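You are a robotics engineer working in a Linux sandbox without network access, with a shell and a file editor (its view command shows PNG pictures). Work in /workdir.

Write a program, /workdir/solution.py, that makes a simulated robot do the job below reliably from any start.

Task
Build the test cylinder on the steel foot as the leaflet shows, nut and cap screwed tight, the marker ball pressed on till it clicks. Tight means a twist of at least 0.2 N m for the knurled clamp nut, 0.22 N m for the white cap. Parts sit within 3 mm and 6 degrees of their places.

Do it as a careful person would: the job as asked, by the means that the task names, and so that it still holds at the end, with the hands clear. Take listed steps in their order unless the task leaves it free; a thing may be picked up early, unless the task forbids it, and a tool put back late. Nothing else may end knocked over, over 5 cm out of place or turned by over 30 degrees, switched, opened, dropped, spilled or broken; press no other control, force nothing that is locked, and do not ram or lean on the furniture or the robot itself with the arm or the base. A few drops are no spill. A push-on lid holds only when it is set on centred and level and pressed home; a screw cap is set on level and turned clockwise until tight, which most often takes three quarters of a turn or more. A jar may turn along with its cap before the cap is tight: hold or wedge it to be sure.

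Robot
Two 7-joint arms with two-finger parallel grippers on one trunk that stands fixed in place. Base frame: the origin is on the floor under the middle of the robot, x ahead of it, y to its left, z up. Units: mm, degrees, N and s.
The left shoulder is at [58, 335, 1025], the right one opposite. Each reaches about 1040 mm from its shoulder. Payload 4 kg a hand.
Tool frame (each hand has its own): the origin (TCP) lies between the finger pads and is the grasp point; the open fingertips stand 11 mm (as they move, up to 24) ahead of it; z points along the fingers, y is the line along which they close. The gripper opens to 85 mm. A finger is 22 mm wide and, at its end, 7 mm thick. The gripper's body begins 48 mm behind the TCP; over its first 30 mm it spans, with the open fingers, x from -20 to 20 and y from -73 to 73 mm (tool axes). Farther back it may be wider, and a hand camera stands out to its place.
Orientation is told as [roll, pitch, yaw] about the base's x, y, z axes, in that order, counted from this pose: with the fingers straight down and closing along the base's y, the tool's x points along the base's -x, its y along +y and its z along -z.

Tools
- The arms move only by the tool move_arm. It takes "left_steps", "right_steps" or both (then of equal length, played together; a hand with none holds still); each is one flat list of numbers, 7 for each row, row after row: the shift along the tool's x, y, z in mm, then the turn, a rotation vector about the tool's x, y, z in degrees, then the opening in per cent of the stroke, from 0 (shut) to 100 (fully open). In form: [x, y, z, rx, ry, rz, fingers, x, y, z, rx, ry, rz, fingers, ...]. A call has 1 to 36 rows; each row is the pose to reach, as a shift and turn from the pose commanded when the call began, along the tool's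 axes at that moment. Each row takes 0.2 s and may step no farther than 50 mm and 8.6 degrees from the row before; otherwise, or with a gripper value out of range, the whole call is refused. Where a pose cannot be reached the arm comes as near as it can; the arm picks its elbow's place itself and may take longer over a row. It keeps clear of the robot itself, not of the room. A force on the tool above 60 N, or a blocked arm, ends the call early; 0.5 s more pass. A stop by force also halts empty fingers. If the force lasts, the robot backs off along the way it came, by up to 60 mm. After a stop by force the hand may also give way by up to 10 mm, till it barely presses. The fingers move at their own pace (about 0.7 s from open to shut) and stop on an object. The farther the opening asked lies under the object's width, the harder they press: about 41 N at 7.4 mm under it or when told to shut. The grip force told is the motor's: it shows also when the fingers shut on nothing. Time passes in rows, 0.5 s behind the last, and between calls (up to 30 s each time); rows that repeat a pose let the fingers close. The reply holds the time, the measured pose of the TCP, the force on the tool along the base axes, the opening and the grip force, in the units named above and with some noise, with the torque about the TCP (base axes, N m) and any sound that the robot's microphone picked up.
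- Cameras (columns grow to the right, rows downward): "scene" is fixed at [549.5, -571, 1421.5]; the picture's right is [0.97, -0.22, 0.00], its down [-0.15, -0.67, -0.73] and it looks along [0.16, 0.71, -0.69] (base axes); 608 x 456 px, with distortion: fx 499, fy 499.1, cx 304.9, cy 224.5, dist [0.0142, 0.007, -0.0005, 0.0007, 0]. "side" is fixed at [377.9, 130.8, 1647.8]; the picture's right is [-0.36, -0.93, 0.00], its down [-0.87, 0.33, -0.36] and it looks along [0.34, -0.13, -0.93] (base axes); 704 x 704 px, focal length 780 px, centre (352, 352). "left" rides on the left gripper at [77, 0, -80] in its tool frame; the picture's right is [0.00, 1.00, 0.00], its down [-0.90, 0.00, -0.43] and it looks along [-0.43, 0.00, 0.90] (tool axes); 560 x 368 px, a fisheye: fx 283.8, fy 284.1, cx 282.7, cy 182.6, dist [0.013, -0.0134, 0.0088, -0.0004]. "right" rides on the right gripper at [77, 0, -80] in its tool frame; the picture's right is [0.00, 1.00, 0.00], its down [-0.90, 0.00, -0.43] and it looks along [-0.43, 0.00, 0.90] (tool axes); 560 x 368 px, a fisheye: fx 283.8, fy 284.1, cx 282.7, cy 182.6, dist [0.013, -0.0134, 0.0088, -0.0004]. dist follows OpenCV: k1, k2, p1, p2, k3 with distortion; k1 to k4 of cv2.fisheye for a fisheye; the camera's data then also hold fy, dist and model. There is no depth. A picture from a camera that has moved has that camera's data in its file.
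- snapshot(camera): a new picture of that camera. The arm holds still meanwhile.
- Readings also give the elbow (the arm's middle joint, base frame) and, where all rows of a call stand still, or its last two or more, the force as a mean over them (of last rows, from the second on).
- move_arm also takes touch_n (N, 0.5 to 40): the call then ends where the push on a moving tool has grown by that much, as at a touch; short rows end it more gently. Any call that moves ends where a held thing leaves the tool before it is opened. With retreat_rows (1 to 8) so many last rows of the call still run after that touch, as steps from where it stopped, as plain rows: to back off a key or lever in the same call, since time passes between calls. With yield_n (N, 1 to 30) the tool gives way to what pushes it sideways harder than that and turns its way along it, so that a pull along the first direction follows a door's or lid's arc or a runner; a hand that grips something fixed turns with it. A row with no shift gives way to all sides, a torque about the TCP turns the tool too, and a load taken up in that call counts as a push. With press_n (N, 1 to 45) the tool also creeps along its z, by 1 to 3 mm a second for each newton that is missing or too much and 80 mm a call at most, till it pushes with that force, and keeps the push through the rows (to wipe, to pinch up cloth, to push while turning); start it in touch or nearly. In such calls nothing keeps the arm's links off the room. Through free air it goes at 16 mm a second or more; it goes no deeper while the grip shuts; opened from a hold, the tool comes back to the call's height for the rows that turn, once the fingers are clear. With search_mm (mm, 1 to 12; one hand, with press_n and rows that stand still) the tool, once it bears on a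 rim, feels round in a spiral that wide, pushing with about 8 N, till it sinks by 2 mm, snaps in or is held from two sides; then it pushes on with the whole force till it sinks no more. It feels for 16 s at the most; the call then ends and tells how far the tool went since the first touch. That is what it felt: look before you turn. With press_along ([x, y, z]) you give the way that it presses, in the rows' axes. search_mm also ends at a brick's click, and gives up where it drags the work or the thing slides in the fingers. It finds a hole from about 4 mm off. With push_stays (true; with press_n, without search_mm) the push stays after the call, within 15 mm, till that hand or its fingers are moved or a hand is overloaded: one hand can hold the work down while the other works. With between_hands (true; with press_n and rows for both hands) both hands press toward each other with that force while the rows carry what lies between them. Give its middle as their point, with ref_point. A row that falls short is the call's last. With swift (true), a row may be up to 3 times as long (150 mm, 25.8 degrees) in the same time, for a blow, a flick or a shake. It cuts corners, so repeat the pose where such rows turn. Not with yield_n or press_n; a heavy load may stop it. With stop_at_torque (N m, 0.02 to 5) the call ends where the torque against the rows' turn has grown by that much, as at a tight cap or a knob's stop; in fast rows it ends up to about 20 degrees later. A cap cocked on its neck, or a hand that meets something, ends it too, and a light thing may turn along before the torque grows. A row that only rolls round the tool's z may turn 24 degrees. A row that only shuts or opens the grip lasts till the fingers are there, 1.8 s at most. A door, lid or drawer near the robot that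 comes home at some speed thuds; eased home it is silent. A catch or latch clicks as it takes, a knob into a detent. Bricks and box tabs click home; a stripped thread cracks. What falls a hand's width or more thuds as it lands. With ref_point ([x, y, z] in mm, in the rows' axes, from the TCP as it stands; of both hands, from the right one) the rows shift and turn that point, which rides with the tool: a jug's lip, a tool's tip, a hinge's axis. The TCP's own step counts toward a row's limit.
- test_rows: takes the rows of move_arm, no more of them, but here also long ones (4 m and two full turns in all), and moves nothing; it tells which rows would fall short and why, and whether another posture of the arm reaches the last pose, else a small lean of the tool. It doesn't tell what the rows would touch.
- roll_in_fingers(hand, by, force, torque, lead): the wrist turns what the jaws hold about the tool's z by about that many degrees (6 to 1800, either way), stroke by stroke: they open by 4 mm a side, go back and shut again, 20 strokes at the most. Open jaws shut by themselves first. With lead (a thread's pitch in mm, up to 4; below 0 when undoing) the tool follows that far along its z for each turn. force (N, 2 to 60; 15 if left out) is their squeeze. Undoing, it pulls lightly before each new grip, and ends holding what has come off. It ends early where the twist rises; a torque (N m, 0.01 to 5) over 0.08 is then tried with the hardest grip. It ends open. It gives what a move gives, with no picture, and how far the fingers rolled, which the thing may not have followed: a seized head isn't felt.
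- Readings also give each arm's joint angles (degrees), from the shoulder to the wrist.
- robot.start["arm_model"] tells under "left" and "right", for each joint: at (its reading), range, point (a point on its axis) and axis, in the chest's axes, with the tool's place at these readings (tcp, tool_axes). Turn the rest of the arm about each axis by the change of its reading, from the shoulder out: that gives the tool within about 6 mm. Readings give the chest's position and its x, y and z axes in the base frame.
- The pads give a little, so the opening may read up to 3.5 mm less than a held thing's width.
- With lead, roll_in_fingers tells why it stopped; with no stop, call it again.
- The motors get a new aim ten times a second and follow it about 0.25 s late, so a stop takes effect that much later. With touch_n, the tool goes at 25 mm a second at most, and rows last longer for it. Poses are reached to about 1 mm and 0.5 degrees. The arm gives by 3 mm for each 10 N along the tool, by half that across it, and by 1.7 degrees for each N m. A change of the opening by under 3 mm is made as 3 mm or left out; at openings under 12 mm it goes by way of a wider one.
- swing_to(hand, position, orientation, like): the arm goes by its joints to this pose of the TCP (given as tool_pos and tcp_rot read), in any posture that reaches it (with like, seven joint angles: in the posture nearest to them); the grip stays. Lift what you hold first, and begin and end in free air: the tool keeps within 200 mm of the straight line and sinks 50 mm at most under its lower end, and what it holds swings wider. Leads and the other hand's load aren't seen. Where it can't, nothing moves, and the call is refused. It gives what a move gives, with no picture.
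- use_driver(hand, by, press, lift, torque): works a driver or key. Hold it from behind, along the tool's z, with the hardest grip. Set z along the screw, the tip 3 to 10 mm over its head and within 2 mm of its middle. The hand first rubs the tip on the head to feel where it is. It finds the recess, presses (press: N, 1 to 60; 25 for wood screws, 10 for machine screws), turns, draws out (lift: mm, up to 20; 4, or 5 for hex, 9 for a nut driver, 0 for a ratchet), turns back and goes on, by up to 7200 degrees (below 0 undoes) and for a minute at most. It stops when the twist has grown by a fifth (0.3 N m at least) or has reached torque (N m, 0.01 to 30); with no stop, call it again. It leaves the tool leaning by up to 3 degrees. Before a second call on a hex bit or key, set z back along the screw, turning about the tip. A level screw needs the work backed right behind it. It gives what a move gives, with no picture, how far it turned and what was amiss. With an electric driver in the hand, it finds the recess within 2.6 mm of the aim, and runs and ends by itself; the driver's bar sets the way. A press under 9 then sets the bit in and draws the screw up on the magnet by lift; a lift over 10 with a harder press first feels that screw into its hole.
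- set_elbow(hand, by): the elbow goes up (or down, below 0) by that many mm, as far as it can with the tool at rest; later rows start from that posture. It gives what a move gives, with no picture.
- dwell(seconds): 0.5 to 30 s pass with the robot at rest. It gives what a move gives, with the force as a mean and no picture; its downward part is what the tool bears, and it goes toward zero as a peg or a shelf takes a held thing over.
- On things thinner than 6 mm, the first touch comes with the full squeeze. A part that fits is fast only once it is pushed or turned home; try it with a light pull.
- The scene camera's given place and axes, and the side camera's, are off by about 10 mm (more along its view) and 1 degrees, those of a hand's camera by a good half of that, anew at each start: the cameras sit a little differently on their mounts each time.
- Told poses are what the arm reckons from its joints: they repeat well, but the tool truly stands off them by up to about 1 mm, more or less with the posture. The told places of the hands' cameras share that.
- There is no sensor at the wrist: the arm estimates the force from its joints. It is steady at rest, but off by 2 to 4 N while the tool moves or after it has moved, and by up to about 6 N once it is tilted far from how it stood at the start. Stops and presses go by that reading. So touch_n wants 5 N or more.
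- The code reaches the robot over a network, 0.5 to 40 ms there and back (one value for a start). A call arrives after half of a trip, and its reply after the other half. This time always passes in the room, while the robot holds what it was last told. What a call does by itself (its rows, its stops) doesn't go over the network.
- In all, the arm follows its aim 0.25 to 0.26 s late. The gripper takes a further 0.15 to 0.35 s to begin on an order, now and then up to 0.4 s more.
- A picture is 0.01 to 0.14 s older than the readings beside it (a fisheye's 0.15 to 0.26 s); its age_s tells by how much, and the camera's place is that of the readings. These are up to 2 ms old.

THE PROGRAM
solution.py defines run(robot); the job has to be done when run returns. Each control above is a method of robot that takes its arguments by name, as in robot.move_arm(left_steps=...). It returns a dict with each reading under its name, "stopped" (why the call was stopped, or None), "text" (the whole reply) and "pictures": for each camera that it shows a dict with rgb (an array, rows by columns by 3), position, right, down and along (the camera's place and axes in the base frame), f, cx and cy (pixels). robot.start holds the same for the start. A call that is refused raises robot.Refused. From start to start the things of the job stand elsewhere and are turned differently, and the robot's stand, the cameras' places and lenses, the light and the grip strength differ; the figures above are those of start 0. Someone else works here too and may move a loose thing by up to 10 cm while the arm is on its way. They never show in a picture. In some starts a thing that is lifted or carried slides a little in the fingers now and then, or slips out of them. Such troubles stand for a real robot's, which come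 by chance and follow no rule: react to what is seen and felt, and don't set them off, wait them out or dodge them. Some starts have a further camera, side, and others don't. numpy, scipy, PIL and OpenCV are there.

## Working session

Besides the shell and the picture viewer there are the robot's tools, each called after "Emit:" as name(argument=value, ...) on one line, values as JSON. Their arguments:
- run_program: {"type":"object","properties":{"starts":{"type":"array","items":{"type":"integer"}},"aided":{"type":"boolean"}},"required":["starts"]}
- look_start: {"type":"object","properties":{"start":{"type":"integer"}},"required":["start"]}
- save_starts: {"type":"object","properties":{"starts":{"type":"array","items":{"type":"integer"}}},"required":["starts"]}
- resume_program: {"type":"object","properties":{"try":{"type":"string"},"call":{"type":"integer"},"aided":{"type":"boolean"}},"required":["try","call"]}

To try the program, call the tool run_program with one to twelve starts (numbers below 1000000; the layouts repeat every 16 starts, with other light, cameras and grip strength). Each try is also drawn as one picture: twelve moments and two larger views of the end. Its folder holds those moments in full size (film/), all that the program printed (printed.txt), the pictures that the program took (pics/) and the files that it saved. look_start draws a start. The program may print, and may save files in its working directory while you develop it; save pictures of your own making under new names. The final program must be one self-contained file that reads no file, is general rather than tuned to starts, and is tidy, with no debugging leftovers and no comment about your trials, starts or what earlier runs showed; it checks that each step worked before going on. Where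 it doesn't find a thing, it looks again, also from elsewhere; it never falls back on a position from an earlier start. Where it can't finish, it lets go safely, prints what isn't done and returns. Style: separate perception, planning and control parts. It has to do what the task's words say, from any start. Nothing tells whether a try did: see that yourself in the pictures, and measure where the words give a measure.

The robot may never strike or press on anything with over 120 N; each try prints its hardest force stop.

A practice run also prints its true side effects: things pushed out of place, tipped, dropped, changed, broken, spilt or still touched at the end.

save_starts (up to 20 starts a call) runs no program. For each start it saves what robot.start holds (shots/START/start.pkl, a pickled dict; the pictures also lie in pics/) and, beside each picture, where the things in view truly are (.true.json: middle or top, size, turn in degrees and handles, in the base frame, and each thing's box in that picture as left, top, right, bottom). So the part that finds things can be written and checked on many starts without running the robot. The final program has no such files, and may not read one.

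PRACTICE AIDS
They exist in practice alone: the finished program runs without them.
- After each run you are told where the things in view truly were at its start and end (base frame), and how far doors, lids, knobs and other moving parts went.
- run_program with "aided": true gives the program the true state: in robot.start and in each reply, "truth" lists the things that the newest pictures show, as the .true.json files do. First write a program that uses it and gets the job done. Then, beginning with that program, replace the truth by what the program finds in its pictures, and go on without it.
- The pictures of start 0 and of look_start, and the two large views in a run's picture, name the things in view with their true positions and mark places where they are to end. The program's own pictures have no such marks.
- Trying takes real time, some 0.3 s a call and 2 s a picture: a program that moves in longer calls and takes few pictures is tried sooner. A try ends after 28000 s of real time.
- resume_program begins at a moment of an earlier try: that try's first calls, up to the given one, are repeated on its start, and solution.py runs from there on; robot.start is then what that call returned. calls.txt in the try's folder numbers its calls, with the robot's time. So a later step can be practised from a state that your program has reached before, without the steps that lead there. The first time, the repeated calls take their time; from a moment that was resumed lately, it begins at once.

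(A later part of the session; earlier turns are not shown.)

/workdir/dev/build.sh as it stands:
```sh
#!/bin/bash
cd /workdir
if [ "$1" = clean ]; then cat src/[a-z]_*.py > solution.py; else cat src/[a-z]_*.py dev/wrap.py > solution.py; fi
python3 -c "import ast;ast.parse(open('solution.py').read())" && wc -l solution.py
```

```bash
cd /workdir && cat src/e_plan.py
```

```text
# ======================================================================================
# Planning
# ======================================================================================

UPPER_ARM, FOREARM, HAND_LENGTH = 420.8, 314.4, 309.5
HOVER = 100.0       # the hand stops and looks this high over a grasp
HOLDER_TILT = 62.0  # the hand that holds the foot leans this far, to keep under the one that screws
HOLDER_OPENING = 66.0
HOLDER_DEPTH = 6.0  # and its pads reach this far past the foot's axis


@lru_cache(maxsize=None)
def hand_points(opening):
    """Points on the hand, its cameras and the wrist, in the tool frame."""
    boxes = finger_boxes(opening) + [((-57, -30), (-22, 22), (-112, -74)), ((66, 97), (-11, 11), (-105, -75)),
                                     ((35, 74), (-46, 46), (-157, -130))]
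    wrist = [circle(38 if z > -240 else 48, z, 16)[0] for z in range(-75, -360, -18)]
    return np.vstack([box_surface(box, 11) for box in boxes] + wrist)


def load_points(kind, hold):
    """Points on a held part, in the tool frame."""
    shape = kind.shape
    heights = np.linspace(0, shape.height, int(shape.height / 20) + 2)
    return hold.to_base(np.vstack([circle(shape.radius, z, 12)[0] for z in heights]))


class Obstacles:
    """All that stands on the table, as upright columns, and the map of the foreign things."""

    def __init__(self, world, but=None):
        self.map, self.table = world.map, world.table
        columns = []
        for shape, pose in world.solids(but):
            if is_upright(pose):
                tiers = shape.tiers + (((shape.sphere[0], 0, shape.height),) if shape.sphere else ())
                columns += [(*pose.place[:2], radius, pose.place[2] + top) for radius, _, top in tiers]
            else:
                columns += [(*pose.to_base(z * UP)[:2], shape.radius + 1, world.table + 2 * shape.radius)
                            for z in np.linspace(0, shape.height, int(shape.height / 12) + 2)]
        self.columns = np.array(columns).reshape(-1, 4)

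    def gap(self, points):
        """The least room between these points and the obstacles."""
        aside = np.hypot(points[:, :1] - self.columns[:, 0], points[:, 1:2] - self.columns[:, 1]) - self.columns[:, 2]
        above = points[:, 2:] - self.columns[:, 3]
        gap = np.where((aside > 0) & (above > 0), np.hypot(aside, above), np.maximum(aside, above)).min(initial=999)
        return min(gap, (points[:, 2] - self.map.at(self.map.heights, points)).min()) if self.map else gap


class Reach:
    """What one arm reaches."""

    def __init__(self, side, shoulder):
        self.side, self.shoulder = side, shoulder

    def bearing(self, place):
        return heading_of(place - self.shoulder)

    def margin(self, *tools):
        """How far these tool poses lie, at least, inside the arm's reach and the wrist's range."""
        margins = []
        for tool in tools:
            to_wrist = tool.place - HAND_LENGTH * tool.axes[:, 2] - self.shoulder
            span = np.linalg.norm(to_wrist)
            along = to_wrist / span
            drop = np.arccos(np.clip((span ** 2 + FOREARM ** 2 - UPPER_ARM ** 2) / (2 * span * FOREARM), -1, 1))
            forearm = np.cos(drop) * along - np.sin(drop) * unit(UP - along[2] * along)
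            margins += [span - 285, 727 - span, 3 * (115 - angle_between(forearm, tool.axes[:, 2]))]
        return min(margins)

    def worth(self, tools, obstacles=None, points=None):
        """How good a series of tool poses is, of which the first is the lowest; -inf if it won't do."""
        margin = self.margin(*tools)
        if margin < 0:
            return -np.inf
        gap = obstacles.gap(tools[0].to_base(points)) if obstacles else 20.0
        skew = abs(wrap(facing(tools[0].axes) - self.bearing(tools[0].place)))
        return min(gap, 20.0) + min(margin, 50.0) / 5 - skew / 10 if gap > 2.5 else -np.inf

    def headings(self, place, spread=90):
        return self.bearing(place) + np.arange(-spread, spread + 1, 7.5)

    def station(self):
        """Where the hand waits, clear of the table and of the other arm."""
        sign = SIDES[self.side]
        return Pose(self.shoulder + 490 * level(35 * sign) - 25 * UP, lean(35 * sign, 10))

    def aloft(self, place):
        """A pose on the way to `place` that is high enough for the arm to change its posture."""
        return Pose(self.shoulder + 570 * level(self.bearing(place)) + 105 * UP, lean(self.bearing(place), 25))


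def best_of(options):
    """The option of the highest worth, from (worth, option) pairs; None if none will do."""
    worth, option = max(options, key=lambda pair: pair[0], default=(-np.inf, None))
    return option if np.isfinite(worth) else None


def grip_on(kind, heading, tilt):
    """The tool's pose in a part's frame. The pads' low corner lies on the axis, so the bore stays free."""
    axes, tip = lean(heading, tilt), fingertip(kind.width)
    if kind.shape.sphere:
        return Pose(kind.shape.sphere[1] * UP - axes @ (0.0, 0.0, tip - 10.0), axes)
    return Pose(kind.grip_height * UP - axes @ (-11.0 * np.sign(tilt), 0.0, tip), axes)


def carrying(hold, place, heading):
    """The tool pose, with this heading, in which a held part stands upright at `place`."""
    axis = hold.axes[:, 2]
    across = unit(np.array([0.0, 1.0, 0.0]) - axis[1] * axis)
    wanted = level(heading - 90)
    axes = np.column_stack([np.cross(wanted, UP), wanted, UP]) @ np.array([np.cross(across, axis), across, axis])
    return Pose(place - axes @ hold.place, axes)


def viewpoint(world, heading, kind=None, hold=None):
    """The tool pose from which the assembly shows beyond the fingers, and beyond a part that they hold."""
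    axes = lean(heading, 45)
    lowest = ((hand_points(60) if kind is None else load_points(kind, hold)) @ axes.T)[:, 2].min()
    short = 75.0 if kind is None else 170.0 if kind is SLEEVE else 110.0
    place = world.foot.pose.place - short * level(heading)
    return Pose(np.array([place[0], place[1], world.top() + 20 - lowest]), axes)


def plan_inspection(world, reach, heading, tried):
    """The viewpoint that is nearest to a heading and well aside from the headings already tried."""
    return best_of((reach.worth([viewpoint(world, other)]) - abs(wrap(other - heading)) / 5, viewpoint(world, other))
                   for other in reach.headings(world.foot.place, 75)
                   if all(abs(wrap(other - earlier)) > 25 for earlier in tried))


def plan_delivery(world, reach, part, hold):
    """The worth of the best heading from which this arm can set a held part on the assembly, and that heading."""
    obstacles, points = Obstacles(world, but=world.foot), hand_points(part.kind.width + 16)
    seat = world.on_foot(part.rest).place
    over = np.array([seat[0], seat[1], world.top() + 10])
    return max((reach.worth([carrying(hold, seat, heading), carrying(hold, over, heading),
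                             viewpoint(world, heading, part.kind, hold)], obstacles, points), heading)
               for heading in reach.headings(seat, 75))


@dataclass
class Grasp:
    side: str
    grip: Pose          # the tool's pose in the frame of the part as it lies
    hold: Pose          # the part's pose in the tool frame, with the end up that is to be up
    opening: float
    delivers: bool      # whether it can be set on the assembly from this grasp, by this arm


def grips_on(kind, pose, reach, table, delivering):
    """Tool poses that take a part, each with the part's pose as it counts for that grip, and a penalty."""
    if is_upright(pose):
        for tilt in (45, 54, 62) if delivering else (45, 62, 20, -25):
            for heading in reach.headings(pose.place, 90 if tilt > 40 else 180):
                yield pose.times(grip_on(kind, heading, tilt)), pose, abs(tilt - 45) / 1.5
    elif pose.axes[2, 2] > -0.5:
        flipped = pose.times(Pose(kind.shape.height * UP, np.diag([1.0, -1.0, -1.0])))
        for end_up in (pose, flipped) if kind.reversible else (pose,):
            for tilt in (90 - kind.stances[0], 68, 55) if kind is BALL else (62, 50):
                yield end_up.times(grip_on(kind, heading_of(-end_up.axes[2]), tilt)), end_up, (90 - tilt) / 2
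    elif not delivering:        # it is upside down, and has to be laid on its side first
        toward = heading_of(pose.axes[:, 2])
        for heading in reach.headings(pose.place, 180) if is_plumb(pose) else (toward, toward + 180):
            for tilt in (45, 30, -30, -45):
                tool = standing(*middle(kind, pose)[:2], table).times(grip_on(kind, heading, tilt))
                if any(footings(kind, tool.inverse().times(pose))):
                    yield tool, pose, 0.0


def footings(kind, hold):
    """The ways to lay a held part down, upright first, each as the table's pose in the tool frame."""
    axis = hold.axes[:, 2]
    aside = unit(np.cross((0.0, 1.0, 0.0), axis))
    on_side = min(kind.stances, key=abs)
    for rise, sign in ((90, 1), (on_side, 1), (on_side, -1)):
        up = np.sin(np.radians(rise)) * axis + sign * np.cos(np.radians(rise)) * aside
        footing = Pose(middle(kind, hold) - middle(kind, resting(kind, 0, 0, 0, rise))[2] * up, axes_about(up))
        if footing.to_own(hand_points(kind.width))[:, 2].min() > -3:
            yield footing


def plan_grasp(world, reaches, part, favoured):
    """The best grasp on a loose part: if possible one from which it can be set on without a regrasp."""
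    obstacles = Obstacles(world, but=part)
    for delivering in (True, False):
        for spare in (18, 9):
            options, opening = [], part.kind.width + spare
            for reach in reaches:
                deliveries = {}
                for tool, pose, penalty in grips_on(part.kind, part.pose, reach, world.table, delivering):
                    lowest = tool.to_base(hand_points(part.kind.width))[:, 2].min() - world.table
                    if lowest < -2:
                        continue
                    tool = tool.shifted(max(0.0, 1.5 - lowest) * UP)
                    hold = tool.inverse().times(pose)
                    worth = reach.worth([tool, tool.shifted(HOVER * UP)], obstacles, hand_points(opening))
                    if delivering and np.isfinite(worth):
                        if penalty not in deliveries:
                            deliveries[penalty] = plan_delivery(world, reach, part, hold)[0]
                        worth += deliveries[penalty] / 2
                    options.append((worth - penalty + 4 * (reach.side == favoured),
                                    Grasp(reach.side, part.pose.inverse().times(tool), hold, opening, delivering)))
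            if best_of(options):
                return best_of(options)
    return None


def plan_set_down(world, reach, kind, hold, near):
    """A tool pose that lays a held part on a bare spot of the table, close to `near`."""
    obstacles, table_map = Obstacles(world), world.map
    spots = table_map.cells[::2, ::2][table_map.room[::2, ::2] > 70]
    spots = np.column_stack([spots, np.full(len(spots), world.table)])
    spots = spots[np.argsort(np.linalg.norm(spots[:, :2] - near[:2], axis=1))]
    for footing in footings(kind, hold):
        points = np.vstack([hand_points(kind.width + 18), load_points(kind, hold)])
        for spot in spots:
            if obstacles.gap(spot[None]) > kind.shape.radius + 35 and obstacles.gap(spot[None] + 100 * UP) > 110:
                tools = [carrying(footing, spot, heading) for heading in reach.headings(spot, 180)[::2]]
                tool = best_of((reach.worth([tool, tool.shifted(HOVER * UP)], obstacles, points), tool)
                               for tool in tools)
                if tool:
                    return tool
    return None


def screwing_pose(world, part, reach):
    """The tool pose, straight down, that takes a nut or cap on the assembly by its rim."""
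    height = world.built[part] + part.kind.thread.grip_height + fingertip(part.kind.width)
    place = world.on_foot(height).place
    return Pose(place, lean(reach.bearing(place), 0))


def plan_holding(world, reach):
    """The tool pose in which this arm holds the foot by its base."""
    obstacles = Obstacles(world, but=world.foot)
    tools = [world.foot.pose.times(grip_on(FOOT, heading, HOLDER_TILT)).shifted(HOLDER_DEPTH * level(heading))
             for heading in reach.headings(world.foot.place, 75)]
    return best_of((reach.worth([tool, tool.shifted(2 * HOVER * UP)], obstacles, hand_points(HOLDER_OPENING)), tool)
                   for tool in tools)


def plan_look(world, reach, place):
    """The worth of the best tool pose from which the camera shows the table around `place`, and that pose."""
    options = []
    for tilt, short in ((20, 60.0), (45, 170.0)):
        for heading in reach.headings(place, 60)[::2]:
            tool = Pose(np.array([*(place[:2] - short * level(heading)[:2]), world.table + 235]), lean(heading, tilt))
            options.append((reach.worth([tool], Obstacles(world), hand_points(FULL_OPENING)) - tilt / 10, tool))
    return max(options, key=lambda option: option[0])


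def search_places(world, around):
    """Places on the table to look at, the nearest to `around` first."""
    grid = [np.array([x, y, world.table]) for x in (580.0, 800.0) for y in np.arange(-480.0, 481.0, 240.0)]
    if around is None:
        return grid[::-1]
    near = [around + 110 * level(heading) for heading in (180, 60, -60)]
    return [around] + near + sorted(grid, key=lambda place: np.linalg.norm(place - around))


def between(start, goal, swing, step):
    """The poses on the straight way to a goal, at most a row's shift and turn apart.

    `swing` is the change of heading, which may be the long way round.
    """
    rest = rotvec_of((turn(swing * UP) @ start.axes).T @ goal.axes)
    count = max(np.linalg.norm(goal.place - start.place) / step, np.hypot(1.1 * swing, 1.5 * np.linalg.norm(rest)) / 8.3)
    count = max(1, int(np.ceil(count)))
    return [Pose(start.place + share * (goal.place - start.place), turn(share * swing * UP) @ start.axes @ turn(share * rest))
            for share in np.arange(1, count + 1) / count]


def plan_way(obstacles, reach, points, start, goal, swing):
    """The poses of a way from one tool pose to another: straight if that is clear, else over the top."""
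    def room(tool):
        placed = tool.to_base(points)
        return min(obstacles.gap(placed), placed[:, 2].min() - obstacles.table)

    enough = min(30.0, room(start), room(goal)) - 2
    options = []
    for height in [0.0] + list(obstacles.table + np.arange(150.0, 400.0, 35.0)):
        up, across = (tool.shifted(max(0.0, height - tool.place[2]) * UP) for tool in (start, goal))
        checked = between(up, across, swing, 20.0)
        worth = min(min(map(room, checked)) - enough, 0.0) + min(reach.margin(*checked) + 10, 0.0) / 3
        way = between(up, across, swing, 45.0)
        if up.place[2] > start.place[2]:
            way = between(start, up, 0.0, 45.0) + way
        if across.place[2] > goal.place[2]:
            way = way + between(across, goal, 0.0, 40.0)
        if worth == 0:
            return way
        options.append((worth - height / 200, way))
    return best_of(options)
```

```bash
cd /workdir && cat src/f_arms.py
```

```text
# ======================================================================================
# Control
# ======================================================================================

class Trouble(Exception):
    """A step didn't work."""


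class Slipped(Trouble):
    """The fingers lost what they held."""


class FellShort(Trouble):
    """An arm couldn't reach a pose."""


class Arm:
    """One arm: its readings, its moves and its camera."""

    def __init__(self, rig, side):
        self.rig, self.side = rig, side
        chest = Pose(np.array(rig.reply["chest position"]), np.transpose(rig.reply["chest axes"]))
        self.reach = Reach(side, chest.to_base(rig.reply["arm_model"][side]["point"][1]))
        self.mount = NO_CORRECTION
        self.opening = FULL_OPENING
        self.held_width = None
        self.aim = self.pose        # rows count from the commanded pose, which no reading tells

    def read(self, name):
        return self.rig.reply[f"{self.side}_{name}"]

    @property
    def pose(self):
        axes = Rotation.from_euler("xyz", self.read("tcp_rot"), degrees=True).as_matrix() @ np.diag([-1.0, 1.0, -1.0])
        return Pose(np.array(self.read("tool_pos")), axes)

    @property
    def winding(self):
        """How far the wrist is wound clockwise from the middle of its range."""
        joints = self.read("joint angles")
        return SIDES[self.side] * (joints[6] + joints[4] * np.cos(np.radians(joints[5])))

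    def is_twisted(self, limit):
        """Whether the upper arm leans back, or a joint that rolls a link stands beyond a limit."""
        joints = self.read("joint angles")
        return joints[1] < -25 or max(map(abs, joints[::2])) > limit

    def swing_toward(self, goal):
        """The change of heading that leads to a goal and leaves the wrist least wound."""
        direct = wrap(facing(goal.axes) - facing(self.aim.axes))
        by_shoulder = self.reach.bearing(goal.place) - self.reach.bearing(self.aim.place)
        return min((direct, direct - 360, direct + 360),
                   key=lambda swing: abs(self.winding - swing + by_shoulder) + abs(swing) / 20)

    def row(self, pose):
        return [*self.aim.to_own(pose.place), *rotvec_of(self.aim.axes.T @ pose.axes), self.opening / 0.85]

    def is_at(self, goal, shift=4.0, angle=3.0):
        return (np.linalg.norm(self.pose.place - goal.place) < shift
                and np.linalg.norm(rotvec_of(self.pose.axes.T @ goal.axes)) < angle)

    def note_arrival(self, goal, touched):
        """Updates the estimate of the commanded pose after rows that led to `goal`."""
        way, miss = goal.place - self.aim.place, self.pose.place - goal.place
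        if touched:
            self.aim = goal.shifted(unit(way) * (miss @ unit(way)))
        elif self.rig.reply["stopped"] or not self.is_at(goal):
            self.aim = self.pose
        else:
            trust = min(0.15 + np.linalg.norm(way) / 400, 0.7)
            self.aim = Pose(goal.place + trust * miss, goal.axes @ turn(0.3 * rotvec_of(goal.axes.T @ self.pose.axes)))

    def follow(self, poses, settle=0, touch=None):
        """Moves through poses that lie a row apart. Returns whether it ended at a touch."""
        poses = list(poses) + [poses[-1]] * settle
        options = {"touch_n": touch} if touch else {}
        while poses:
            count = 1
            while count < min(len(poses), 36) and np.linalg.norm(self.row(poses[count])[3:6]) < 150:
                count += 1
            stopped = self.rig.move({self: [self.row(pose) for pose in poses[:count]]}, **options)
            touched = bool(touch and stopped and "as was asked" in stopped)
            self.note_arrival(poses[count - 1], touched)
            self.check_load(stopped and not touched)
            if touched:
                return True
            if stopped:
                raise Trouble(f"the {self.side} arm was stopped: {stopped}")
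            if not self.is_at(poses[count - 1], 4.0 if "out of reach" in self.rig.reply["text"] else 25.0, 6.0):
                raise FellShort(f"the {self.side} arm fell short of a pose")
            poses = poses[count:]
        return False

    def check_load(self, wait):
        if self.held_width and wait:
            self.rig.move({self: [self.row(self.aim)] * 3})
        if self.held_width and self.read("width") < self.held_width - 5:
            self.held_width = None
            raise Slipped(f"the part slipped from the {self.side} hand")

    def straight(self, goal, step=30.0, settle=0, touch=None):
        return self.follow(between(self.aim, goal, wrap(facing(goal.axes) - facing(self.aim.axes)), step), settle, touch)

    def rise(self, by):
        self.straight(self.aim.shifted(by * UP))

    def feel_down(self, goal, force=7.0):
        """Goes slowly to a pose below. Returns whether it met something on the way."""
        return self.straight(goal, 5.0 if force < 10 else 3.0, touch=force)

    def grip(self, opening):
        self.opening, self.held_width = opening, None
        self.rig.move({self: [self.row(self.aim)]})

    def roll(self, angle, sink=0.0, step=24.0):
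        """Turns the hand clockwise about its own axis while it sinks along it."""
        count = int(abs(angle) / step) + 1
        shares = np.arange(1, count + 1) / count
        stopped = self.rig.move({self: [[0, 0, sink * s, 0, 0, angle * s, self.opening / 0.85] for s in shares]})
        goal = self.aim.times(Pose(sink * UP, turn(angle * UP)))
        self.aim = goal if not stopped and self.is_at(goal, 6.0, 8.0) else self.pose
        if stopped and "left the tool" not in stopped:      # fingers that slip round a part report that, too
            raise Trouble(f"the {self.side} arm was stopped: {stopped}")

    def twist(self, torque, pitch):
        """Screws on, for one turn at most, till the wrist feels this torque. Returns whether it did."""
        self.rig.reply = self.rig.robot.roll_in_fingers(hand=self.side, by=360, torque=torque, lead=pitch)
        self.aim, self.opening = self.pose, self.read("width")
        return "rose to the torque" in (self.rig.reply["stopped"] or "")

    def unwind(self):
        """Takes the arm, high over the table, into the posture that leaves the wrist the most room."""
        goal = self.aim
        sign = SIDES[self.side]
        like = [-sign * self.reach.bearing(goal.place), 40, 0, 90, 0, 20, 0]
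        angles = Rotation.from_matrix(goal.axes @ np.diag([-1.0, 1.0, -1.0])).as_euler("xyz", degrees=True)
        try:
            self.rig.reply = self.rig.robot.swing_to(hand=self.side, position=goal.place.tolist(),
                                                     orientation=angles.tolist(), like=like)
        except self.rig.robot.Refused:
            return
        self.aim = self.pose
        self.check_load(False)

    def picture(self):
        return self.rig.robot.snapshot(camera=self.side)["pictures"][self.side]

    def look(self):
        return View(self.picture(), self.side, self.pose, self.read("width"), self.mount)


class Rig:
    """The robot with its two arms and its latest readings."""

    def __init__(self, robot):
        self.robot, self.reply = robot, robot.start
        self.arms = {side: Arm(self, side) for side in SIDES}

    def other(self, arm):
        return next(other for other in self.arms.values() if other is not arm)

    def move(self, rows, **options):
        """Plays each arm's rows. Returns why the call was stopped, or None."""
        steps = {f"{arm.side}_steps": [round(float(x), 3) for row in own for x in row] for arm, own in rows.items()}
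        self.reply = self.robot.move_arm(**steps, **options)
        return self.reply["stopped"]

    def move_both(self, goals):
        """Moves both hands straight to their goals at once, and lets them come to rest."""
        ways = {arm: between(arm.aim, goal, arm.swing_toward(goal), 45.0) for arm, goal in goals.items()}
        count = max(map(len, ways.values())) + 1
        stopped = self.move({arm: [arm.row(pose) for pose in way + way[-1:] * (count - len(way))]
                             for arm, way in ways.items()})
        for arm, goal in goals.items():
            arm.note_arrival(goal, False)
        if stopped:
            raise Trouble(f"the arms were stopped: {stopped}")
```

```bash
cd /workdir && cat src/g_job.py
```

```text
# ---------- the job ----------

# The hands' poses for the first look round, for the left hand: x, y, height over the table, heading, tilt.
SURVEY = ((660, 240, 220, 0, 10), (610, 320, 200, -10, 45), (640, 130, 200, -30, 45), (720, 170, 240, 0, 45))
# Sideways shifts to try where a part catches on an edge.
NUDGES = [0 * UP] + [radius * level(heading + 30 * radius) for radius in (1, 2) for heading in (0, 180, 60, 240, 120, 300)]
STROKE = 275.0      # the wrist's longest stroke


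class Builder:
    def __init__(self, robot):
        self.rig, self.world = Rig(robot), World()
        self.arm = None         # the arm at work; the other one waits at its station
        self.hold = None        # the carried part's pose in the tool frame
        self.holder = None      # the arm that holds the foot
        self.done = []

    def build(self):
        self.survey()
        for part in self.world.parts[1:]:
            self.persist(part)
            self.done.append(part)

    def persist(self, part):
        """Does a part's step; after a trouble it lets go and takes the step up again."""
        for _ in range(8):
            try:
                self.let_go()
                if part not in self.world.built:
                    self.mount(part)
                if part.kind.thread:
                    self.tighten(part)
                return
            except Trouble as trouble:
                print(f"{part.kind.name}: {trouble}")
        raise Trouble(f"the {part.kind.name} can't be fitted")

    # ----- getting about -----

    def use(self, arm):
        """Makes this the arm at work, after the other one has left the table."""
        if self.arm is not arm and self.arm is not None:
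            self.park(self.arm)
        self.arm = arm
        return arm

    def park(self, arm):
        self.travel(arm, arm.reach.station(), settle=0)
        if arm.is_twisted(100):
            arm.unwind()

    def travel(self, arm, goal, opening=None, settle=1):
        """Takes the hand, clear of all things, to a pose in free air; if need be by way of a fresh posture."""
        points = self.outline_of(arm, opening or 0)
        arm.opening = opening or arm.opening

        def go(to, rest):
            arm.follow(plan_way(Obstacles(self.world), arm.reach, points, arm.aim, to, arm.swing_toward(to)), rest)

        with suppress(FellShort):
            go(goal, settle)
            if arm.is_at(goal) and not arm.is_twisted(160):
                return
        with suppress(FellShort):
            go(arm.reach.aloft(arm.aim.place), 0)
        if arm.pose.place[2] > self.world.table + 330:
            arm.unwind()
        go(goal, settle)

    def outline_of(self, arm, opening=0):
        """Points on a hand and on what it carries, in the tool frame."""
        points = hand_points(round(max(arm.read("width"), opening)))
        carried = self.world.carried
        return np.vstack([points, load_points(carried.kind, self.hold)]) if carried else points

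    def observe(self, arm):
        """Takes a picture and updates what is known, including how a carried part sits in the fingers."""
        view = arm.look()
        if self.world.carried:
            self.hold = hold_in(view, self.world.carried.kind, self.hold) or self.hold
        self.world.observe(view, self.in_hand(arm))
        return view

    def in_hand(self, arm):
        return [(self.world.carried.kind.shape, arm.pose.times(self.hold))] if self.world.carried else []

    # ----- finding -----

    def survey(self):
        """Both hands look round; the pictures give the parts, the table and the cameras' mounts."""
        arms, views = list(self.rig.arms.values()), []

        def look_from(poses):
            self.rig.move_both(dict(zip(arms, poses)))
            views.extend(arm.look() for arm in arms)

        def mirrored(arm, x, y, height, heading, tilt):
            sign = SIDES[arm.side]
            return Pose(np.array([x, sign * y, NOMINAL_TABLE + height]), lean(sign * heading, tilt))

        for share in (0.0, 0.5):
            headings = [facing(arm.aim.axes) + share * arm.swing_toward(mirrored(arm, *SURVEY[0])) for arm in arms]
            look_from([mirrored(arm, 600, 240, 220, SIDES[arm.side] * heading, 0) for arm, heading in zip(arms, headings)])
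        for pose in SURVEY:
            look_from([mirrored(arm, *pose) for arm in arms])
        self.rig.move_both({arm: arm.reach.station() for arm in arms})
        for side, mount in self.world.survey(views).items():
            self.rig.arms[side].mount = mount
        self.map_table(views)
        for part in self.world.lost():
            views += self.search(part)
            self.map_table(views)

    def map_table(self, views):
        found = [part for part in self.world.parts if part.pose is not None]
        self.world.map = TableMap(views, self.world.table, found)

    def search(self, part):
        """Looks from place after place till a lost part is found. Returns the views that it took."""
        views, part.sought = [], part.pose is None
        for place in search_places(self.world, part.place):
            if part.pose is not None:
                break
            arms = [self.arm] if self.world.carried else self.rig.arms.values()
            looks = [(arm, *plan_look(self.world, arm.reach, place)) for arm in arms]
            choice = best_of((worth + 15 * (arm is self.arm), (arm, tool)) for arm, worth, tool in looks)
            if choice:
                arm = self.use(choice[0])
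                self.travel(arm, choice[1], None if self.world.carried else FULL_OPENING)
                views.append(self.observe(arm))
        return views

    def locate(self, part):
        self.search(part)
        if part.pose is None:
            part.fell = True
            raise Trouble(f"the {part.kind.name} is nowhere to be seen")

    # ----- picking -----

    def grasp_on(self, part):
        reaches = [arm.reach for arm in self.rig.arms.values()]
        return plan_grasp(self.world, reaches, part, self.arm and self.arm.side)

    def make_room(self, plan, crowded):
        """Sets aside the loose part, if there is one, without which `plan` finds a way to the crowded part."""
        for part in self.world.loose():
            if part.pose is not None and part is not crowded and np.linalg.norm(part.place - crowded.place) < 250:
                pose, part.pose = part.pose, None
                helps = plan()
                part.pose = pose
                if helps and self.grasp_on(part):
                    self.pick(part)
                    self.set_down(part.place + 100 * unit(part.place - crowded.place))
                    return
        crowded.pose = None
        raise Trouble(f"no hand can get at the {crowded.kind.name}")

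    def is_as_known(self, arm, part, within):
        """Looks, and tells whether the part is still where it was and all else is accounted for."""
        before, lost = part.pose, set(self.world.lost())
        if self.observe(arm) is not part.seen_in:
            part.pose = None
            return False
        return (lost >= set(self.world.lost()) and np.linalg.norm(part.pose.place - before.place) < within
                and angle_between(part.pose.axes[:, 2], before.axes[:, 2]) < 15)

    def approach(self, part):
        """Brings a hand down to just over its grasp on a part, looking as it goes. Returns that grasp."""
        is_stance_sure = not part.fell
        for _ in range(8):
            self.locate(part)
            self.locate(self.world.foot)
            for other in self.world.lost():
                if not other.sought:
                    self.search(other)
            grasp = self.grasp_on(part)
            if grasp is None:
                self.make_room(lambda: self.grasp_on(part), part)
                continue
            arm = self.use(self.rig.arms[grasp.side])
            self.travel(arm, part.pose.times(grasp.grip).shifted(HOVER * UP), grasp.opening)
            if not is_stance_sure:
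                part.pose, is_stance_sure = None, True
                self.observe(arm)
                continue
            if not self.is_as_known(arm, part, 8.0):
                continue
            tool = part.pose.times(grasp.grip)
            if Obstacles(self.world, but=part).gap(tool.to_base(hand_points(grasp.opening))) < 1:
                continue
            arm.straight(tool.shifted(36 * UP), 25.0, settle=1)
            if self.is_as_known(arm, part, 5.0):
                return grasp
            arm.rise(HOVER - 36)
        raise Trouble("it doesn't stay where it was seen")

    def pick(self, part):
        grasp = self.approach(part)
        arm, tool = self.arm, part.pose.times(grasp.grip)
        if arm.feel_down(tool, 8.0):
            short = arm.pose.place[2] - tool.place[2]
            arm.rise(1.5 if short < 4 else HOVER - short)
            if short >= 4:
                raise Trouble("the fingers met something on their way down")
        arm.grip(0.0)
        if not -3.5 < arm.read("width") - part.kind.width < 1.5:
            arm.grip(grasp.opening)
            arm.rise(HOVER)
            raise Trouble("the fingers didn't shut on it")
        pose = tool.times(grasp.hold)
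        hold = arm.pose.inverse().times(pose)
        self.hold = hold.shifted(-middle(part.kind, hold) * (0, 1, 0))
        arm.held_width, self.world.carried, part.pose = part.kind.width, part, None
        on_assembly = np.linalg.norm(pose.place[:2] - self.world.foot.place[:2]) < 10
        arm.rise(self.world.top() + 20 - pose.place[2] if on_assembly else 60.0)
        return grasp

    def release(self):
        """Opens the fingers on a part that stands on something."""
        part, arm = self.world.carried, self.arm
        pose = arm.pose.times(self.hold)
        arm.grip(part.kind.width + 16)
        self.world.carried = None
        return pose

    def set_down(self, near):
        """Lays the carried part on a bare spot of the table."""
        part, arm = self.world.carried, self.arm
        tool = plan_set_down(self.world, arm.reach, part.kind, self.hold, near)
        if tool is None:
            raise Trouble("there is no room to set it down")
        self.travel(arm, tool.shifted(45 * UP))
        arm.feel_down(tool.shifted(-14 * UP))
        part.set(settled(part.kind, self.release(), self.world.table))
        part.fell = not is_upright(part.pose)
        arm.rise(HOVER)

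    # ----- setting on -----

    def mount(self, part):
        """Fetches a part and sets it on the assembly."""
        world = self.world
        try:
            for _ in range(3):
                if self.pick(part).delivers:
                    break
                self.set_down(world.foot.place)
            else:
                raise Trouble("no arm can bring it to the foot")
            self.lower(part, self.line_up(part))
            self.release()
        except Slipped:
            if self.note_fall() is not part or np.linalg.norm(part.place[:2] - world.foot.place[:2]) > 15:
                raise
            self.arm.grip(part.kind.width + 16)
        self.clear_assembly(self.arm)
        self.inspect(part, part.rest)

    def note_fall(self):
        """Records that the carried part has fallen from where the hand is, and returns that part."""
        part, self.world.carried = self.world.carried, None
        part.place, part.fell = middle(part.kind, self.arm.pose.times(self.hold)), True
        return part

    def line_up(self, part):
        """Brings the carried part onto the assembly's axis, just over its top. Returns the hand's heading."""
        world, arm = self.world, self.arm
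        for _ in range(4):
            self.locate(world.foot)
            worth, heading = plan_delivery(world, arm.reach, part, self.hold)
            if not np.isfinite(worth):
                raise Trouble("the hand can't get to the foot with it")
            self.travel(arm, viewpoint(world, heading, part.kind, self.hold), settle=2)
            if self.is_as_known(arm, world.foot, 10.0):
                break
        else:
            raise Trouble("the foot doesn't stay where it was seen")
        above = world.assembly().height
        arm.straight(carrying(self.hold, world.on_foot(above + 20).place, heading), 25.0)
        arm.straight(carrying(self.hold, world.on_foot(above + 8).place, heading), 6.0, settle=1)
        view = arm.look()
        self.hold = hold_in(view, part.kind, self.hold) or self.hold
        if part.kind.shape.bore:
            world.sight_past(view, self.in_hand(arm))
        return heading

    def lower(self, part, heading):
        """Lowers the carried part till it is home. Where it catches, it lifts and tries a little to the side."""
        arm, home = self.arm, self.world.on_foot(part.rest).place
        force, slack = 22.0 if part.kind is BALL else 7.0, 2.5 if part.kind is CAP else 5.0
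        for nudge in NUDGES[:4] if part.kind is BALL else NUDGES:
            height = arm.aim.times(self.hold).place[2] - home[2]
            arm.straight(carrying(self.hold, home + nudge + height * UP, heading))
            touched = arm.feel_down(carrying(self.hold, home + nudge - (8 + force) * UP, heading), force)
            short = arm.pose.times(self.hold).place[2] - home[2]
            if "snap" in self.rig.reply["text"] or (touched and short < slack and part.kind is not BALL):
                return
            if not touched:
                raise Trouble("it met nothing where it should have come to rest")
            if short < 2.5:
                force = 30.0
            arm.rise(5.0)
        raise Trouble("it doesn't go on")

    def clear_assembly(self, arm):
        """Raises a hand till it and its load are over the assembly's top."""
        top = self.world.top() if self.world.carried else max(self.world.top(), self.world.table + 175)
        by = top + 12 - arm.pose.to_base(self.outline_of(arm))[:, 2].min()
        if by > 0:
            arm.rise(by)

    def inspect(self, part, height):
        """Looks at the assembly, if need be from more sides, and raises unless the part sits on it at this height."""
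        world, arm, pose, tried = self.world, self.arm, None, []
        world.built[part] = height
        for _ in range(3):
            self.locate(world.foot)
            tool = plan_inspection(world, self.use(arm).reach, facing(arm.aim.axes), tried)
            if tool:
                tried.append(facing(tool.axes))
                self.travel(arm, tool, max(arm.opening, 50.0))
                view = self.observe(arm)
                pose = (world.foot.pose and world.find_on_foot(view, part)) or pose
                if pose and abs(pose.place[2] - world.table - height) < 4:
                    return
        if pose and height < part.rest:
            world.built[part] = min(pose.place[2] - world.table, part.rest)
            raise Trouble("it isn't screwed home")
        del world.built[part]
        part.pose, part.place, part.fell = pose, world.foot.place, pose is None
        raise Trouble("it sits too high" if pose else "it isn't on the assembly")

    # ----- screwing -----

    def tighten(self, part):
        """Screws the nut or the cap down with one hand while the other holds the foot."""
        world = self.world
        self.locate(world.foot)
        turner = max(self.rig.arms.values(), key=lambda arm: arm.reach.margin(screwing_pose(world, part, arm.reach)))
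        self.hold_foot(self.rig.other(turner))
        self.arm = turner
        self.straddle(part)
        self.screw(part)
        self.let_go()
        self.inspect(part, part.seat)

    def hold_foot(self, arm):
        world = self.world
        for _ in range(4):
            self.locate(world.foot)
            tool = plan_holding(world, arm.reach)
            if tool is None:
                self.make_room(lambda: plan_holding(world, arm.reach), world.foot)
                continue
            grip, back = world.foot.pose.inverse().times(tool), -level(facing(tool.axes))
            self.travel(self.use(arm), tool.shifted((world.assembly().height + 20) * UP + 36 * back), HOLDER_OPENING)
            if self.is_as_known(arm, world.foot, 8.0):
                break
        else:
            raise Trouble("the foot doesn't stay where it was seen")
        tool = world.foot.pose.times(grip)
        self.holder = arm
        arm.straight(tool.shifted(120 * UP + 16 * back), 25.0)
        arm.straight(tool.shifted(40 * UP + 16 * back), 20.0)
        arm.straight(tool.shifted(30 * UP), 10.0)
        if arm.feel_down(tool, 8.0):
            if arm.pose.place[2] - tool.place[2] > 5:
                raise Trouble("the fingers met something on their way down")
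            arm.rise(1.5)
        arm.grip(0.0)
        if abs(arm.read("width") - FOOT.width) > 3:
            raise Trouble("the hand didn't get hold of the foot")

    def straddle(self, part):
        """Brings the open fingers down on either side of the nut or the cap."""
        world, arm = self.world, self.arm
        tool = screwing_pose(world, part, arm.reach)
        above = tool.shifted(50 * UP)
        if arm.reach.margin(above) < 5:
            above = Pose(above.place, lean(facing(tool.axes), 8))
        self.travel(arm, above, max(part.kind.width + 16, 55.0), settle=2)
        if not self.is_as_known(arm, world.foot, 6.0):
            raise Trouble("the foot isn't where it was")
        tool = screwing_pose(world, part, arm.reach)
        arm.opening = part.kind.width + 10
        arm.straight(tool.shifted(20 * UP), 10.0)
        if arm.feel_down(tool, 8.0) and arm.pose.place[2] - tool.place[2] > 3:
            raise Trouble("the fingers met something on their way down")

    def screw(self, part):
        """Runs it down the thread in long strokes, turns till the wrist feels the twist, and then a little more."""
        arm, thread = self.arm, part.kind.thread
        self.stroke(part, 360 * (self.world.built[part] - part.seat) / thread.pitch - 60, 24.0)
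        if not any(arm.twist(thread.twist, thread.pitch) for _ in range(3)):
            self.stroke(part, thread.overrun[0], 8.0)
            if not arm.twist(thread.twist, thread.pitch):
                raise Trouble("it doesn't get tight")
        self.world.built[part] = part.seat
        self.stroke(part, np.interp(self.holder.read("gripper_force"), (25, 40), thread.overrun), 8.0)
        arm.roll(-arm.winding)

    def stroke(self, part, total, step):
        """Turns the part by this angle, in as many strokes as that takes."""
        arm, built = self.arm, self.world.built
        count = int(np.ceil(total / STROKE))
        for _ in range(count):
            arm.roll(-total / count / 2 - arm.winding)
            arm.grip(0.0)
            if abs(arm.read("width") - part.kind.width) > 3:
                raise Trouble("it isn't between the fingers")
            sink = min(part.kind.thread.pitch * total / count / 360, built[part] - part.seat)
            arm.roll(total / count, sink, step)
            built[part] -= sink
            arm.grip(part.kind.width + 9)

    # ----- ending -----

    def let_go(self):
        """Leaves both hands empty and over the work, and all things standing safely."""
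        if self.holder:
            if self.arm is not self.holder:
                self.arm.grip(min(self.arm.read("width") + 9, FULL_OPENING))
                self.clear_assembly(self.arm)
            arm = self.use(self.holder)
            arm.grip(HOLDER_OPENING)
            self.holder = None
            arm.straight(arm.aim.shifted(30 * UP - 16 * level(facing(arm.aim.axes))), 15.0)
            self.clear_assembly(arm)
        elif self.world.carried:
            try:
                if self.arm.held_width is None:
                    raise Slipped
                self.clear_assembly(self.arm)
                self.set_down(self.world.carried.place)
            except Slipped:
                self.note_fall()

    def finish(self):
        self.let_go()
        if self.arm:
            self.park(self.arm)


def run(robot):
    builder = Builder(robot)
    try:
        builder.build()
    except (Trouble, robot.Refused) as trouble:
        print(f"Stopped: {trouble}")
    try:
        builder.finish()
    except (Trouble, robot.Refused) as trouble:
        print(f"The hands couldn't be taken clear: {trouble}")
    left = [part.kind.name for part in builder.world.parts[1:] if part not in builder.done]
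    print("Not done: " + ", ".join(left) if left else "The test cylinder is built.")
```

```bash
cd /workdir && dev/build.sh && cat dev/st.py dev/tw.py dev/lg.py && ls runs && nproc && free -g
```

```text
1904 solution.py
"""st.py glob: per run one line per topic"""
import sys,glob,re,numpy as np
for d in sorted(glob.glob('/workdir/runs/'+sys.argv[1])):
    L=open(d+'/log.txt').read().split('\n'); step=''; part=''; fo=[]; nud={}; short=[]; n=0; ev=[]; g=0; rel=[]; he=None; q2=99; qm=0
    for l in L:
        m=re.match(r'  #(\d+)',l)
        if m: n=int(m[1])
        if l.startswith('>'):
            step=l[1:].split()[0]
            if step in('mount','tighten'): part=l.split()[1][:3]+('T' if step=='tighten' else '')
            if step=='lower': key=f'{part}@{n}'; nud[key]=0
        if 'touch_n' in l and step=='lower': nud[key]+=1
        m=re.search(r'over seat (\S+)',l)
        if m: fo.append(f'{part}{float(m[1]):+.1f}')
        elif 'find_on_foot' in l: fo.append(f'{part}:NONE@{n}')
        if 'TROUBLE' in l and (not ev or l.split('TROUBLE')[1][:45] not in ev[-1]): ev.append(f'#{n}{l.split("TROUBLE")[1][:45]}')
        if 'swing_to' in l: ev.append(f'#{n} swing')
        if 'REFUSED' in l or 'Traceback' in l: ev.append(f'#{n} '+l[:80])
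        if 'out of reach' in l: ev.append(f'#{n} short')
        if 'STOP<' in l and 'as was asked' not in l and 'rose to' not in l: ev.append(f'#{n} '+re.search(r'STOP<(?:[^:>]*:)?([^;>]*)',l)[1][:40])
        m=re.search(r'heard: (\w+)',l)
        if m: ev.append(f'#{n} {m[1]}')
        for m in re.finditer(r'(\w+):LOST',l): ev.append(f'#{n} lost {m[1]}')
        m=re.search(r'hold_in (NONE|d\[([^\]]*)\] a(\S+))',l)
        if m and (m[1]=='NONE' or np.linalg.norm(np.array(m[2].split(),float))>2.5 or float(m[3])>2): ev.append(f'#{n} hold {part} {re.sub(" +"," ",m[1])}')
        for m in re.finditer(r' g([\d.]+) q\[([^\]]*)\]',l):
            g=max(g,float(m[1])); q=np.array(m[2].split(),int); q2=min(q2,q[1])
            if step not in('screw','stroke','survey'): qm=max(qm,abs(q[[0,2,4,6]]).max())
    print(d.split('/')[-1],f'grip {g} minq2 {q2} maxq {qm} nudges',{k:v for k,v in nud.items() if v>1},'|',' '.join(fo)); print('    ','; '.join(ev)[:900])
import sys,glob,pickle
for d in sorted(glob.glob('/workdir/runs/'+sys.argv[1])):
    print(d); last=None
    for f in sorted(glob.glob(d+'/look*.pkl')):
        L=pickle.load(open(f,'rb')); T={t['name']:t for t in L['truth'] or []}
        if 'steel foot' not in T: continue
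        o=[]
        for n in ('knurled clamp nut','white cap'):
            if n in T and abs(T[n]['centre'][0]-T['steel foot']['centre'][0])<4 and abs(T[n]['centre'][1]-T['steel foot']['centre'][1])<4:
                o.append((n.split()[-1],T[n]['centre'][2],round((T['steel foot']['yaw']-T[n]['yaw'])%360)))
        if o and o!=last: print('  ',f[-7:-4],'foot',T['steel foot']['yaw'],o)
        last=o
"""lg.py run_dir from to [fields]   compact log view. fields letters: d(rows) p r F T w g q"""
import sys,re,glob
d=glob.glob(f'/workdir/runs/{sys.argv[1]}')[0]; a,b=int(sys.argv[2]),int(sys.argv[3]); keep=sys.argv[4] if len(sys.argv)>4 else 'pFw'
n=0
for l in open(d+'/log.txt'):
    m=re.match(r'  #(\d+)',l)
    if m: n=int(m[1])
    if not a<=n<=b: continue
    if 'snapshot' in l: print(f'#{n}s',end=''); continue
    l=re.sub(r'"(left|right) joints allow[^"]*",? ?','',l).replace('[]','').rstrip()
    if m:
        if 'd' not in keep: l=re.sub(r' n\d+ \[[^\]]*\]','',l)
        for k in 'prFTq':
            if k not in keep: l=re.sub(rf' {k}\[[^\]]*\]','',l)
        for k in 'wg':
            if k not in keep: l=re.sub(rf' {k}-?[\d.]+','',l)
        l=re.sub(r'STOP<stopped in (row \d+).*as was asked.*?>',r'TOUCH \1',l).replace("{'touch_n': ",'{')
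        l=re.sub(r'; the commanded pose[^>]*','',l)
    print(re.sub(r'\[ +','[',re.sub(' +',' ',l.strip()))[:330])
002_start0
003_start0
004_start0
005_start0
006_start0
007_start0
008_start1
008_start11
008_start2
008_start5
009_start0
009_start10
009_start12
009_start13
009_start14
009_start15
009_start3
009_start4
009_start6
009_start7
009_start8
009_start9
010_start0
010_start1
010_start3
010_start4
011_start1
012_start1
013_start1
2
               total        used        free      shared  buff/cache   available
Mem:               3           0           3           0           0           3
Swap:              0           0           0
```

Emit:
run_program(starts=[1,2,5,11], aided=true)

```text
start 1: the program ran to its end; ended at 663 s after 361 calls; force stops 0; side effects: none; picture: runs/014_start1/film.png
truly, at the start (base frame, mm): steel foot middle [650.0, 67.0, 817.0], turned -101.0 degrees; brass weight middle [605.0, 181.0, 747.0], turned 46.0 degrees; white spacer middle [658.0, -33.0, 750.0], turned -115.0 degrees; red damper middle [703.0, -164.0, 747.0], turned 65.0 degrees; blue logger middle [857.0, 26.0, 750.0], turned 1.0 degrees; black spacer middle [732.0, 295.0, 747.0], turned -46.0 degrees; brass weight middle [618.0, -91.0, 747.0], turned -87.0 degrees; wooden sleeve middle [749.0, -411.0, 808.0], turned -25.0 degrees; knurled clamp nut middle [764.0, 174.0, 747.0], turned -112.0 degrees; white cap middle [601.0, 382.0, 755.0], turned 73.0 degrees; marker ball middle [648.0, 247.0, 752.0], turned 121.0 degrees
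truly, at the end (base frame, mm): steel foot middle [652.0, 67.0, 817.0], turned -103.0 degrees; brass weight middle [652.0, 67.0, 857.0], turned 26.0 degrees; white spacer middle [652.0, 68.0, 791.0], turned -111.0 degrees; red damper middle [652.0, 67.0, 808.0], turned 80.0 degrees; blue logger middle [652.0, 68.0, 825.0], turned 5.0 degrees; black spacer middle [652.0, 68.0, 842.0], turned -68.0 degrees; brass weight middle [652.0, 68.0, 773.0], turned -78.0 degrees; wooden sleeve middle [651.0, 67.0, 826.0], turned 16.0 degrees; knurled clamp nut middle [652.0, 67.0, 872.0], turned -159.0 degrees; white cap middle [652.0, 67.0, 902.0], turned 15.0 degrees; marker ball middle [652.0, 67.0, 927.0], turned -31.0 degrees; processor module middle [595.0, -655.0, 749.0], turned -90.0 degrees; sensor board middle [580.0, -740.0, 747.0], turned -96.0 degrees
marker ball: it doesn't go on
The test cylinder is built.

start 2: the program ran to its end; ended at 680 s after 368 calls; force stops 0; side effects: none; picture: runs/014_start2/film.png
truly, at the start (base frame, mm): steel foot middle [674.0, 436.0, 817.0], turned 11.0 degrees; brass weight middle [689.0, 78.0, 747.0], turned -154.0 degrees; white spacer middle [610.0, -18.0, 750.0], turned -69.0 degrees; red damper middle [761.0, 133.0, 747.0], turned -73.0 degrees; blue logger middle [771.0, 324.0, 750.0], turned -57.0 degrees; black spacer middle [745.0, 470.0, 747.0], turned 120.0 degrees; brass weight middle [808.0, 71.0, 747.0], turned -180.0 degrees; wooden sleeve middle [636.0, -172.0, 808.0], turned -177.0 degrees; knurled clamp nut middle [605.0, 74.0, 747.0], turned 177.0 degrees; white cap middle [594.0, 424.0, 755.0], turned 105.0 degrees; marker ball middle [642.0, 158.0, 752.0], turned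 155.0 degrees
truly, at the end (base frame, mm): steel foot middle [678.0, 436.0, 817.0], turned 9.0 degrees; brass weight middle [678.0, 436.0, 773.0], turned 173.0 degrees; white spacer middle [678.0, 436.0, 791.0], turned -47.0 degrees; red damper middle [678.0, 436.0, 808.0], turned -15.0 degrees; blue logger middle [678.0, 436.0, 825.0], turned -69.0 degrees; black spacer middle [678.0, 436.0, 842.0], turned -161.0 degrees; brass weight middle [678.0, 436.0, 857.0], turned -147.0 degrees; wooden sleeve middle [678.0, 436.0, 826.0], turned -127.0 degrees; knurled clamp nut middle [678.0, 436.0, 872.0], turned -177.0 degrees; white cap middle [678.0, 436.0, 902.0], turned -138.0 degrees; marker ball middle [678.0, 436.0, 927.0], turned -147.0 degrees; sensor board middle [580.0, -590.0, 747.0], turned -96.0 degrees; processor module middle [595.0, -505.0, 749.0], turned -90.0 degrees
The test cylinder is built.

start 5: the program ran to its end; ended at 601 s after 337 calls; force stops 0; side effects: none; picture: runs/014_start5/film.png
truly, at the start (base frame, mm): steel foot middle [686.0, 58.0, 817.0], turned 101.0 degrees; brass weight middle [688.0, 253.0, 747.0], turned 115.0 degrees; white spacer middle [719.0, -158.0, 750.0], turned 152.0 degrees; red damper middle [613.0, -131.0, 747.0], turned 57.0 degrees; blue logger middle [865.0, 89.0, 750.0], turned 65.0 degrees; black spacer middle [604.0, 326.0, 747.0], turned -138.0 degrees; brass weight middle [684.0, -93.0, 747.0], turned 121.0 degrees; wooden sleeve middle [701.0, -285.0, 808.0], turned 137.0 degrees; knurled clamp nut middle [661.0, 144.0, 747.0], turned -47.0 degrees; white cap middle [838.0, -78.0, 755.0], turned 51.0 degrees; marker ball middle [752.0, -214.0, 752.0], turned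 24.0 degrees
truly, at the end (base frame, mm): steel foot middle [686.0, 60.0, 817.0], turned 103.0 degrees; brass weight middle [687.0, 60.0, 857.0], turned 100.0 degrees; white spacer middle [687.0, 60.0, 791.0], turned 173.0 degrees; red damper middle [687.0, 60.0, 808.0], turned 67.0 degrees; blue logger middle [687.0, 60.0, 825.0], turned 64.0 degrees; black spacer middle [687.0, 60.0, 842.0], turned -160.0 degrees; brass weight middle [687.0, 60.0, 773.0], turned 134.0 degrees; wooden sleeve middle [686.0, 60.0, 826.0], turned 166.0 degrees; knurled clamp nut middle [686.0, 60.0, 872.0], turned -58.0 degrees; white cap middle [686.0, 60.0, 902.0], turned 26.0 degrees; marker ball middle [686.0, 60.0, 927.0], turned -154.0 degrees; processor module middle [595.0, -705.0, 749.0], turned -90.0 degrees; sensor board middle [580.0, -790.0, 747.0], turned -96.0 degrees
white cap: the part slipped from the right hand
The test cylinder is built.

start 11: the program ran to its end; ended at 709 s after 384 calls; force stops 0; side effects: none; picture: runs/014_start11/film.png
truly, at the start (base frame, mm): steel foot middle [722.0, -134.0, 817.0], turned -98.0 degrees; brass weight middle [681.0, 153.0, 747.0], turned 140.0 degrees; white spacer middle [783.0, -334.0, 750.0], turned -103.0 degrees; red damper middle [570.0, -238.0, 747.0], turned -85.0 degrees; blue logger middle [767.0, 41.0, 750.0], turned -167.0 degrees; black spacer middle [556.0, 296.0, 747.0], turned -43.0 degrees; brass weight middle [653.0, -226.0, 747.0], turned 121.0 degrees; wooden sleeve middle [747.0, -229.0, 808.0], turned -178.0 degrees; knurled clamp nut middle [626.0, -70.0, 747.0], turned -46.0 degrees; white cap middle [765.0, 275.0, 755.0], turned -109.0 degrees; marker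 ball middle [706.0, 6.0, 752.0], turned -83.0 degrees
truly, at the end (base frame, mm): steel foot middle [722.0, -133.0, 817.0], turned -95.0 degrees; brass weight middle [722.0, -133.0, 773.0], turned 122.0 degrees; white spacer middle [723.0, -133.0, 791.0], turned -86.0 degrees; red damper middle [723.0, -133.0, 808.0], turned -64.0 degrees; blue logger middle [723.0, -133.0, 825.0], turned 172.0 degrees; black spacer middle [723.0, -133.0, 842.0], turned -85.0 degrees; brass weight middle [723.0, -133.0, 857.0], turned 123.0 degrees; wooden sleeve middle [722.0, -133.0, 826.0], turned -171.0 degrees; knurled clamp nut middle [722.0, -133.0, 872.0], turned -93.0 degrees; white cap middle [722.0, -133.0, 902.0], turned -179.0 degrees; marker ball middle [722.0, -133.0, 927.0], turned 132.0 degrees; processor module middle [595.0, -705.0, 749.0], turned -90.0 degrees; sensor board middle [580.0, -790.0, 747.0], turned -96.0 degrees
marker ball: it met nothing where it should have come to rest
marker ball: it met nothing where it should have come to rest
marker ball: it met nothing where it should have come to rest
The test cylinder is built.
```

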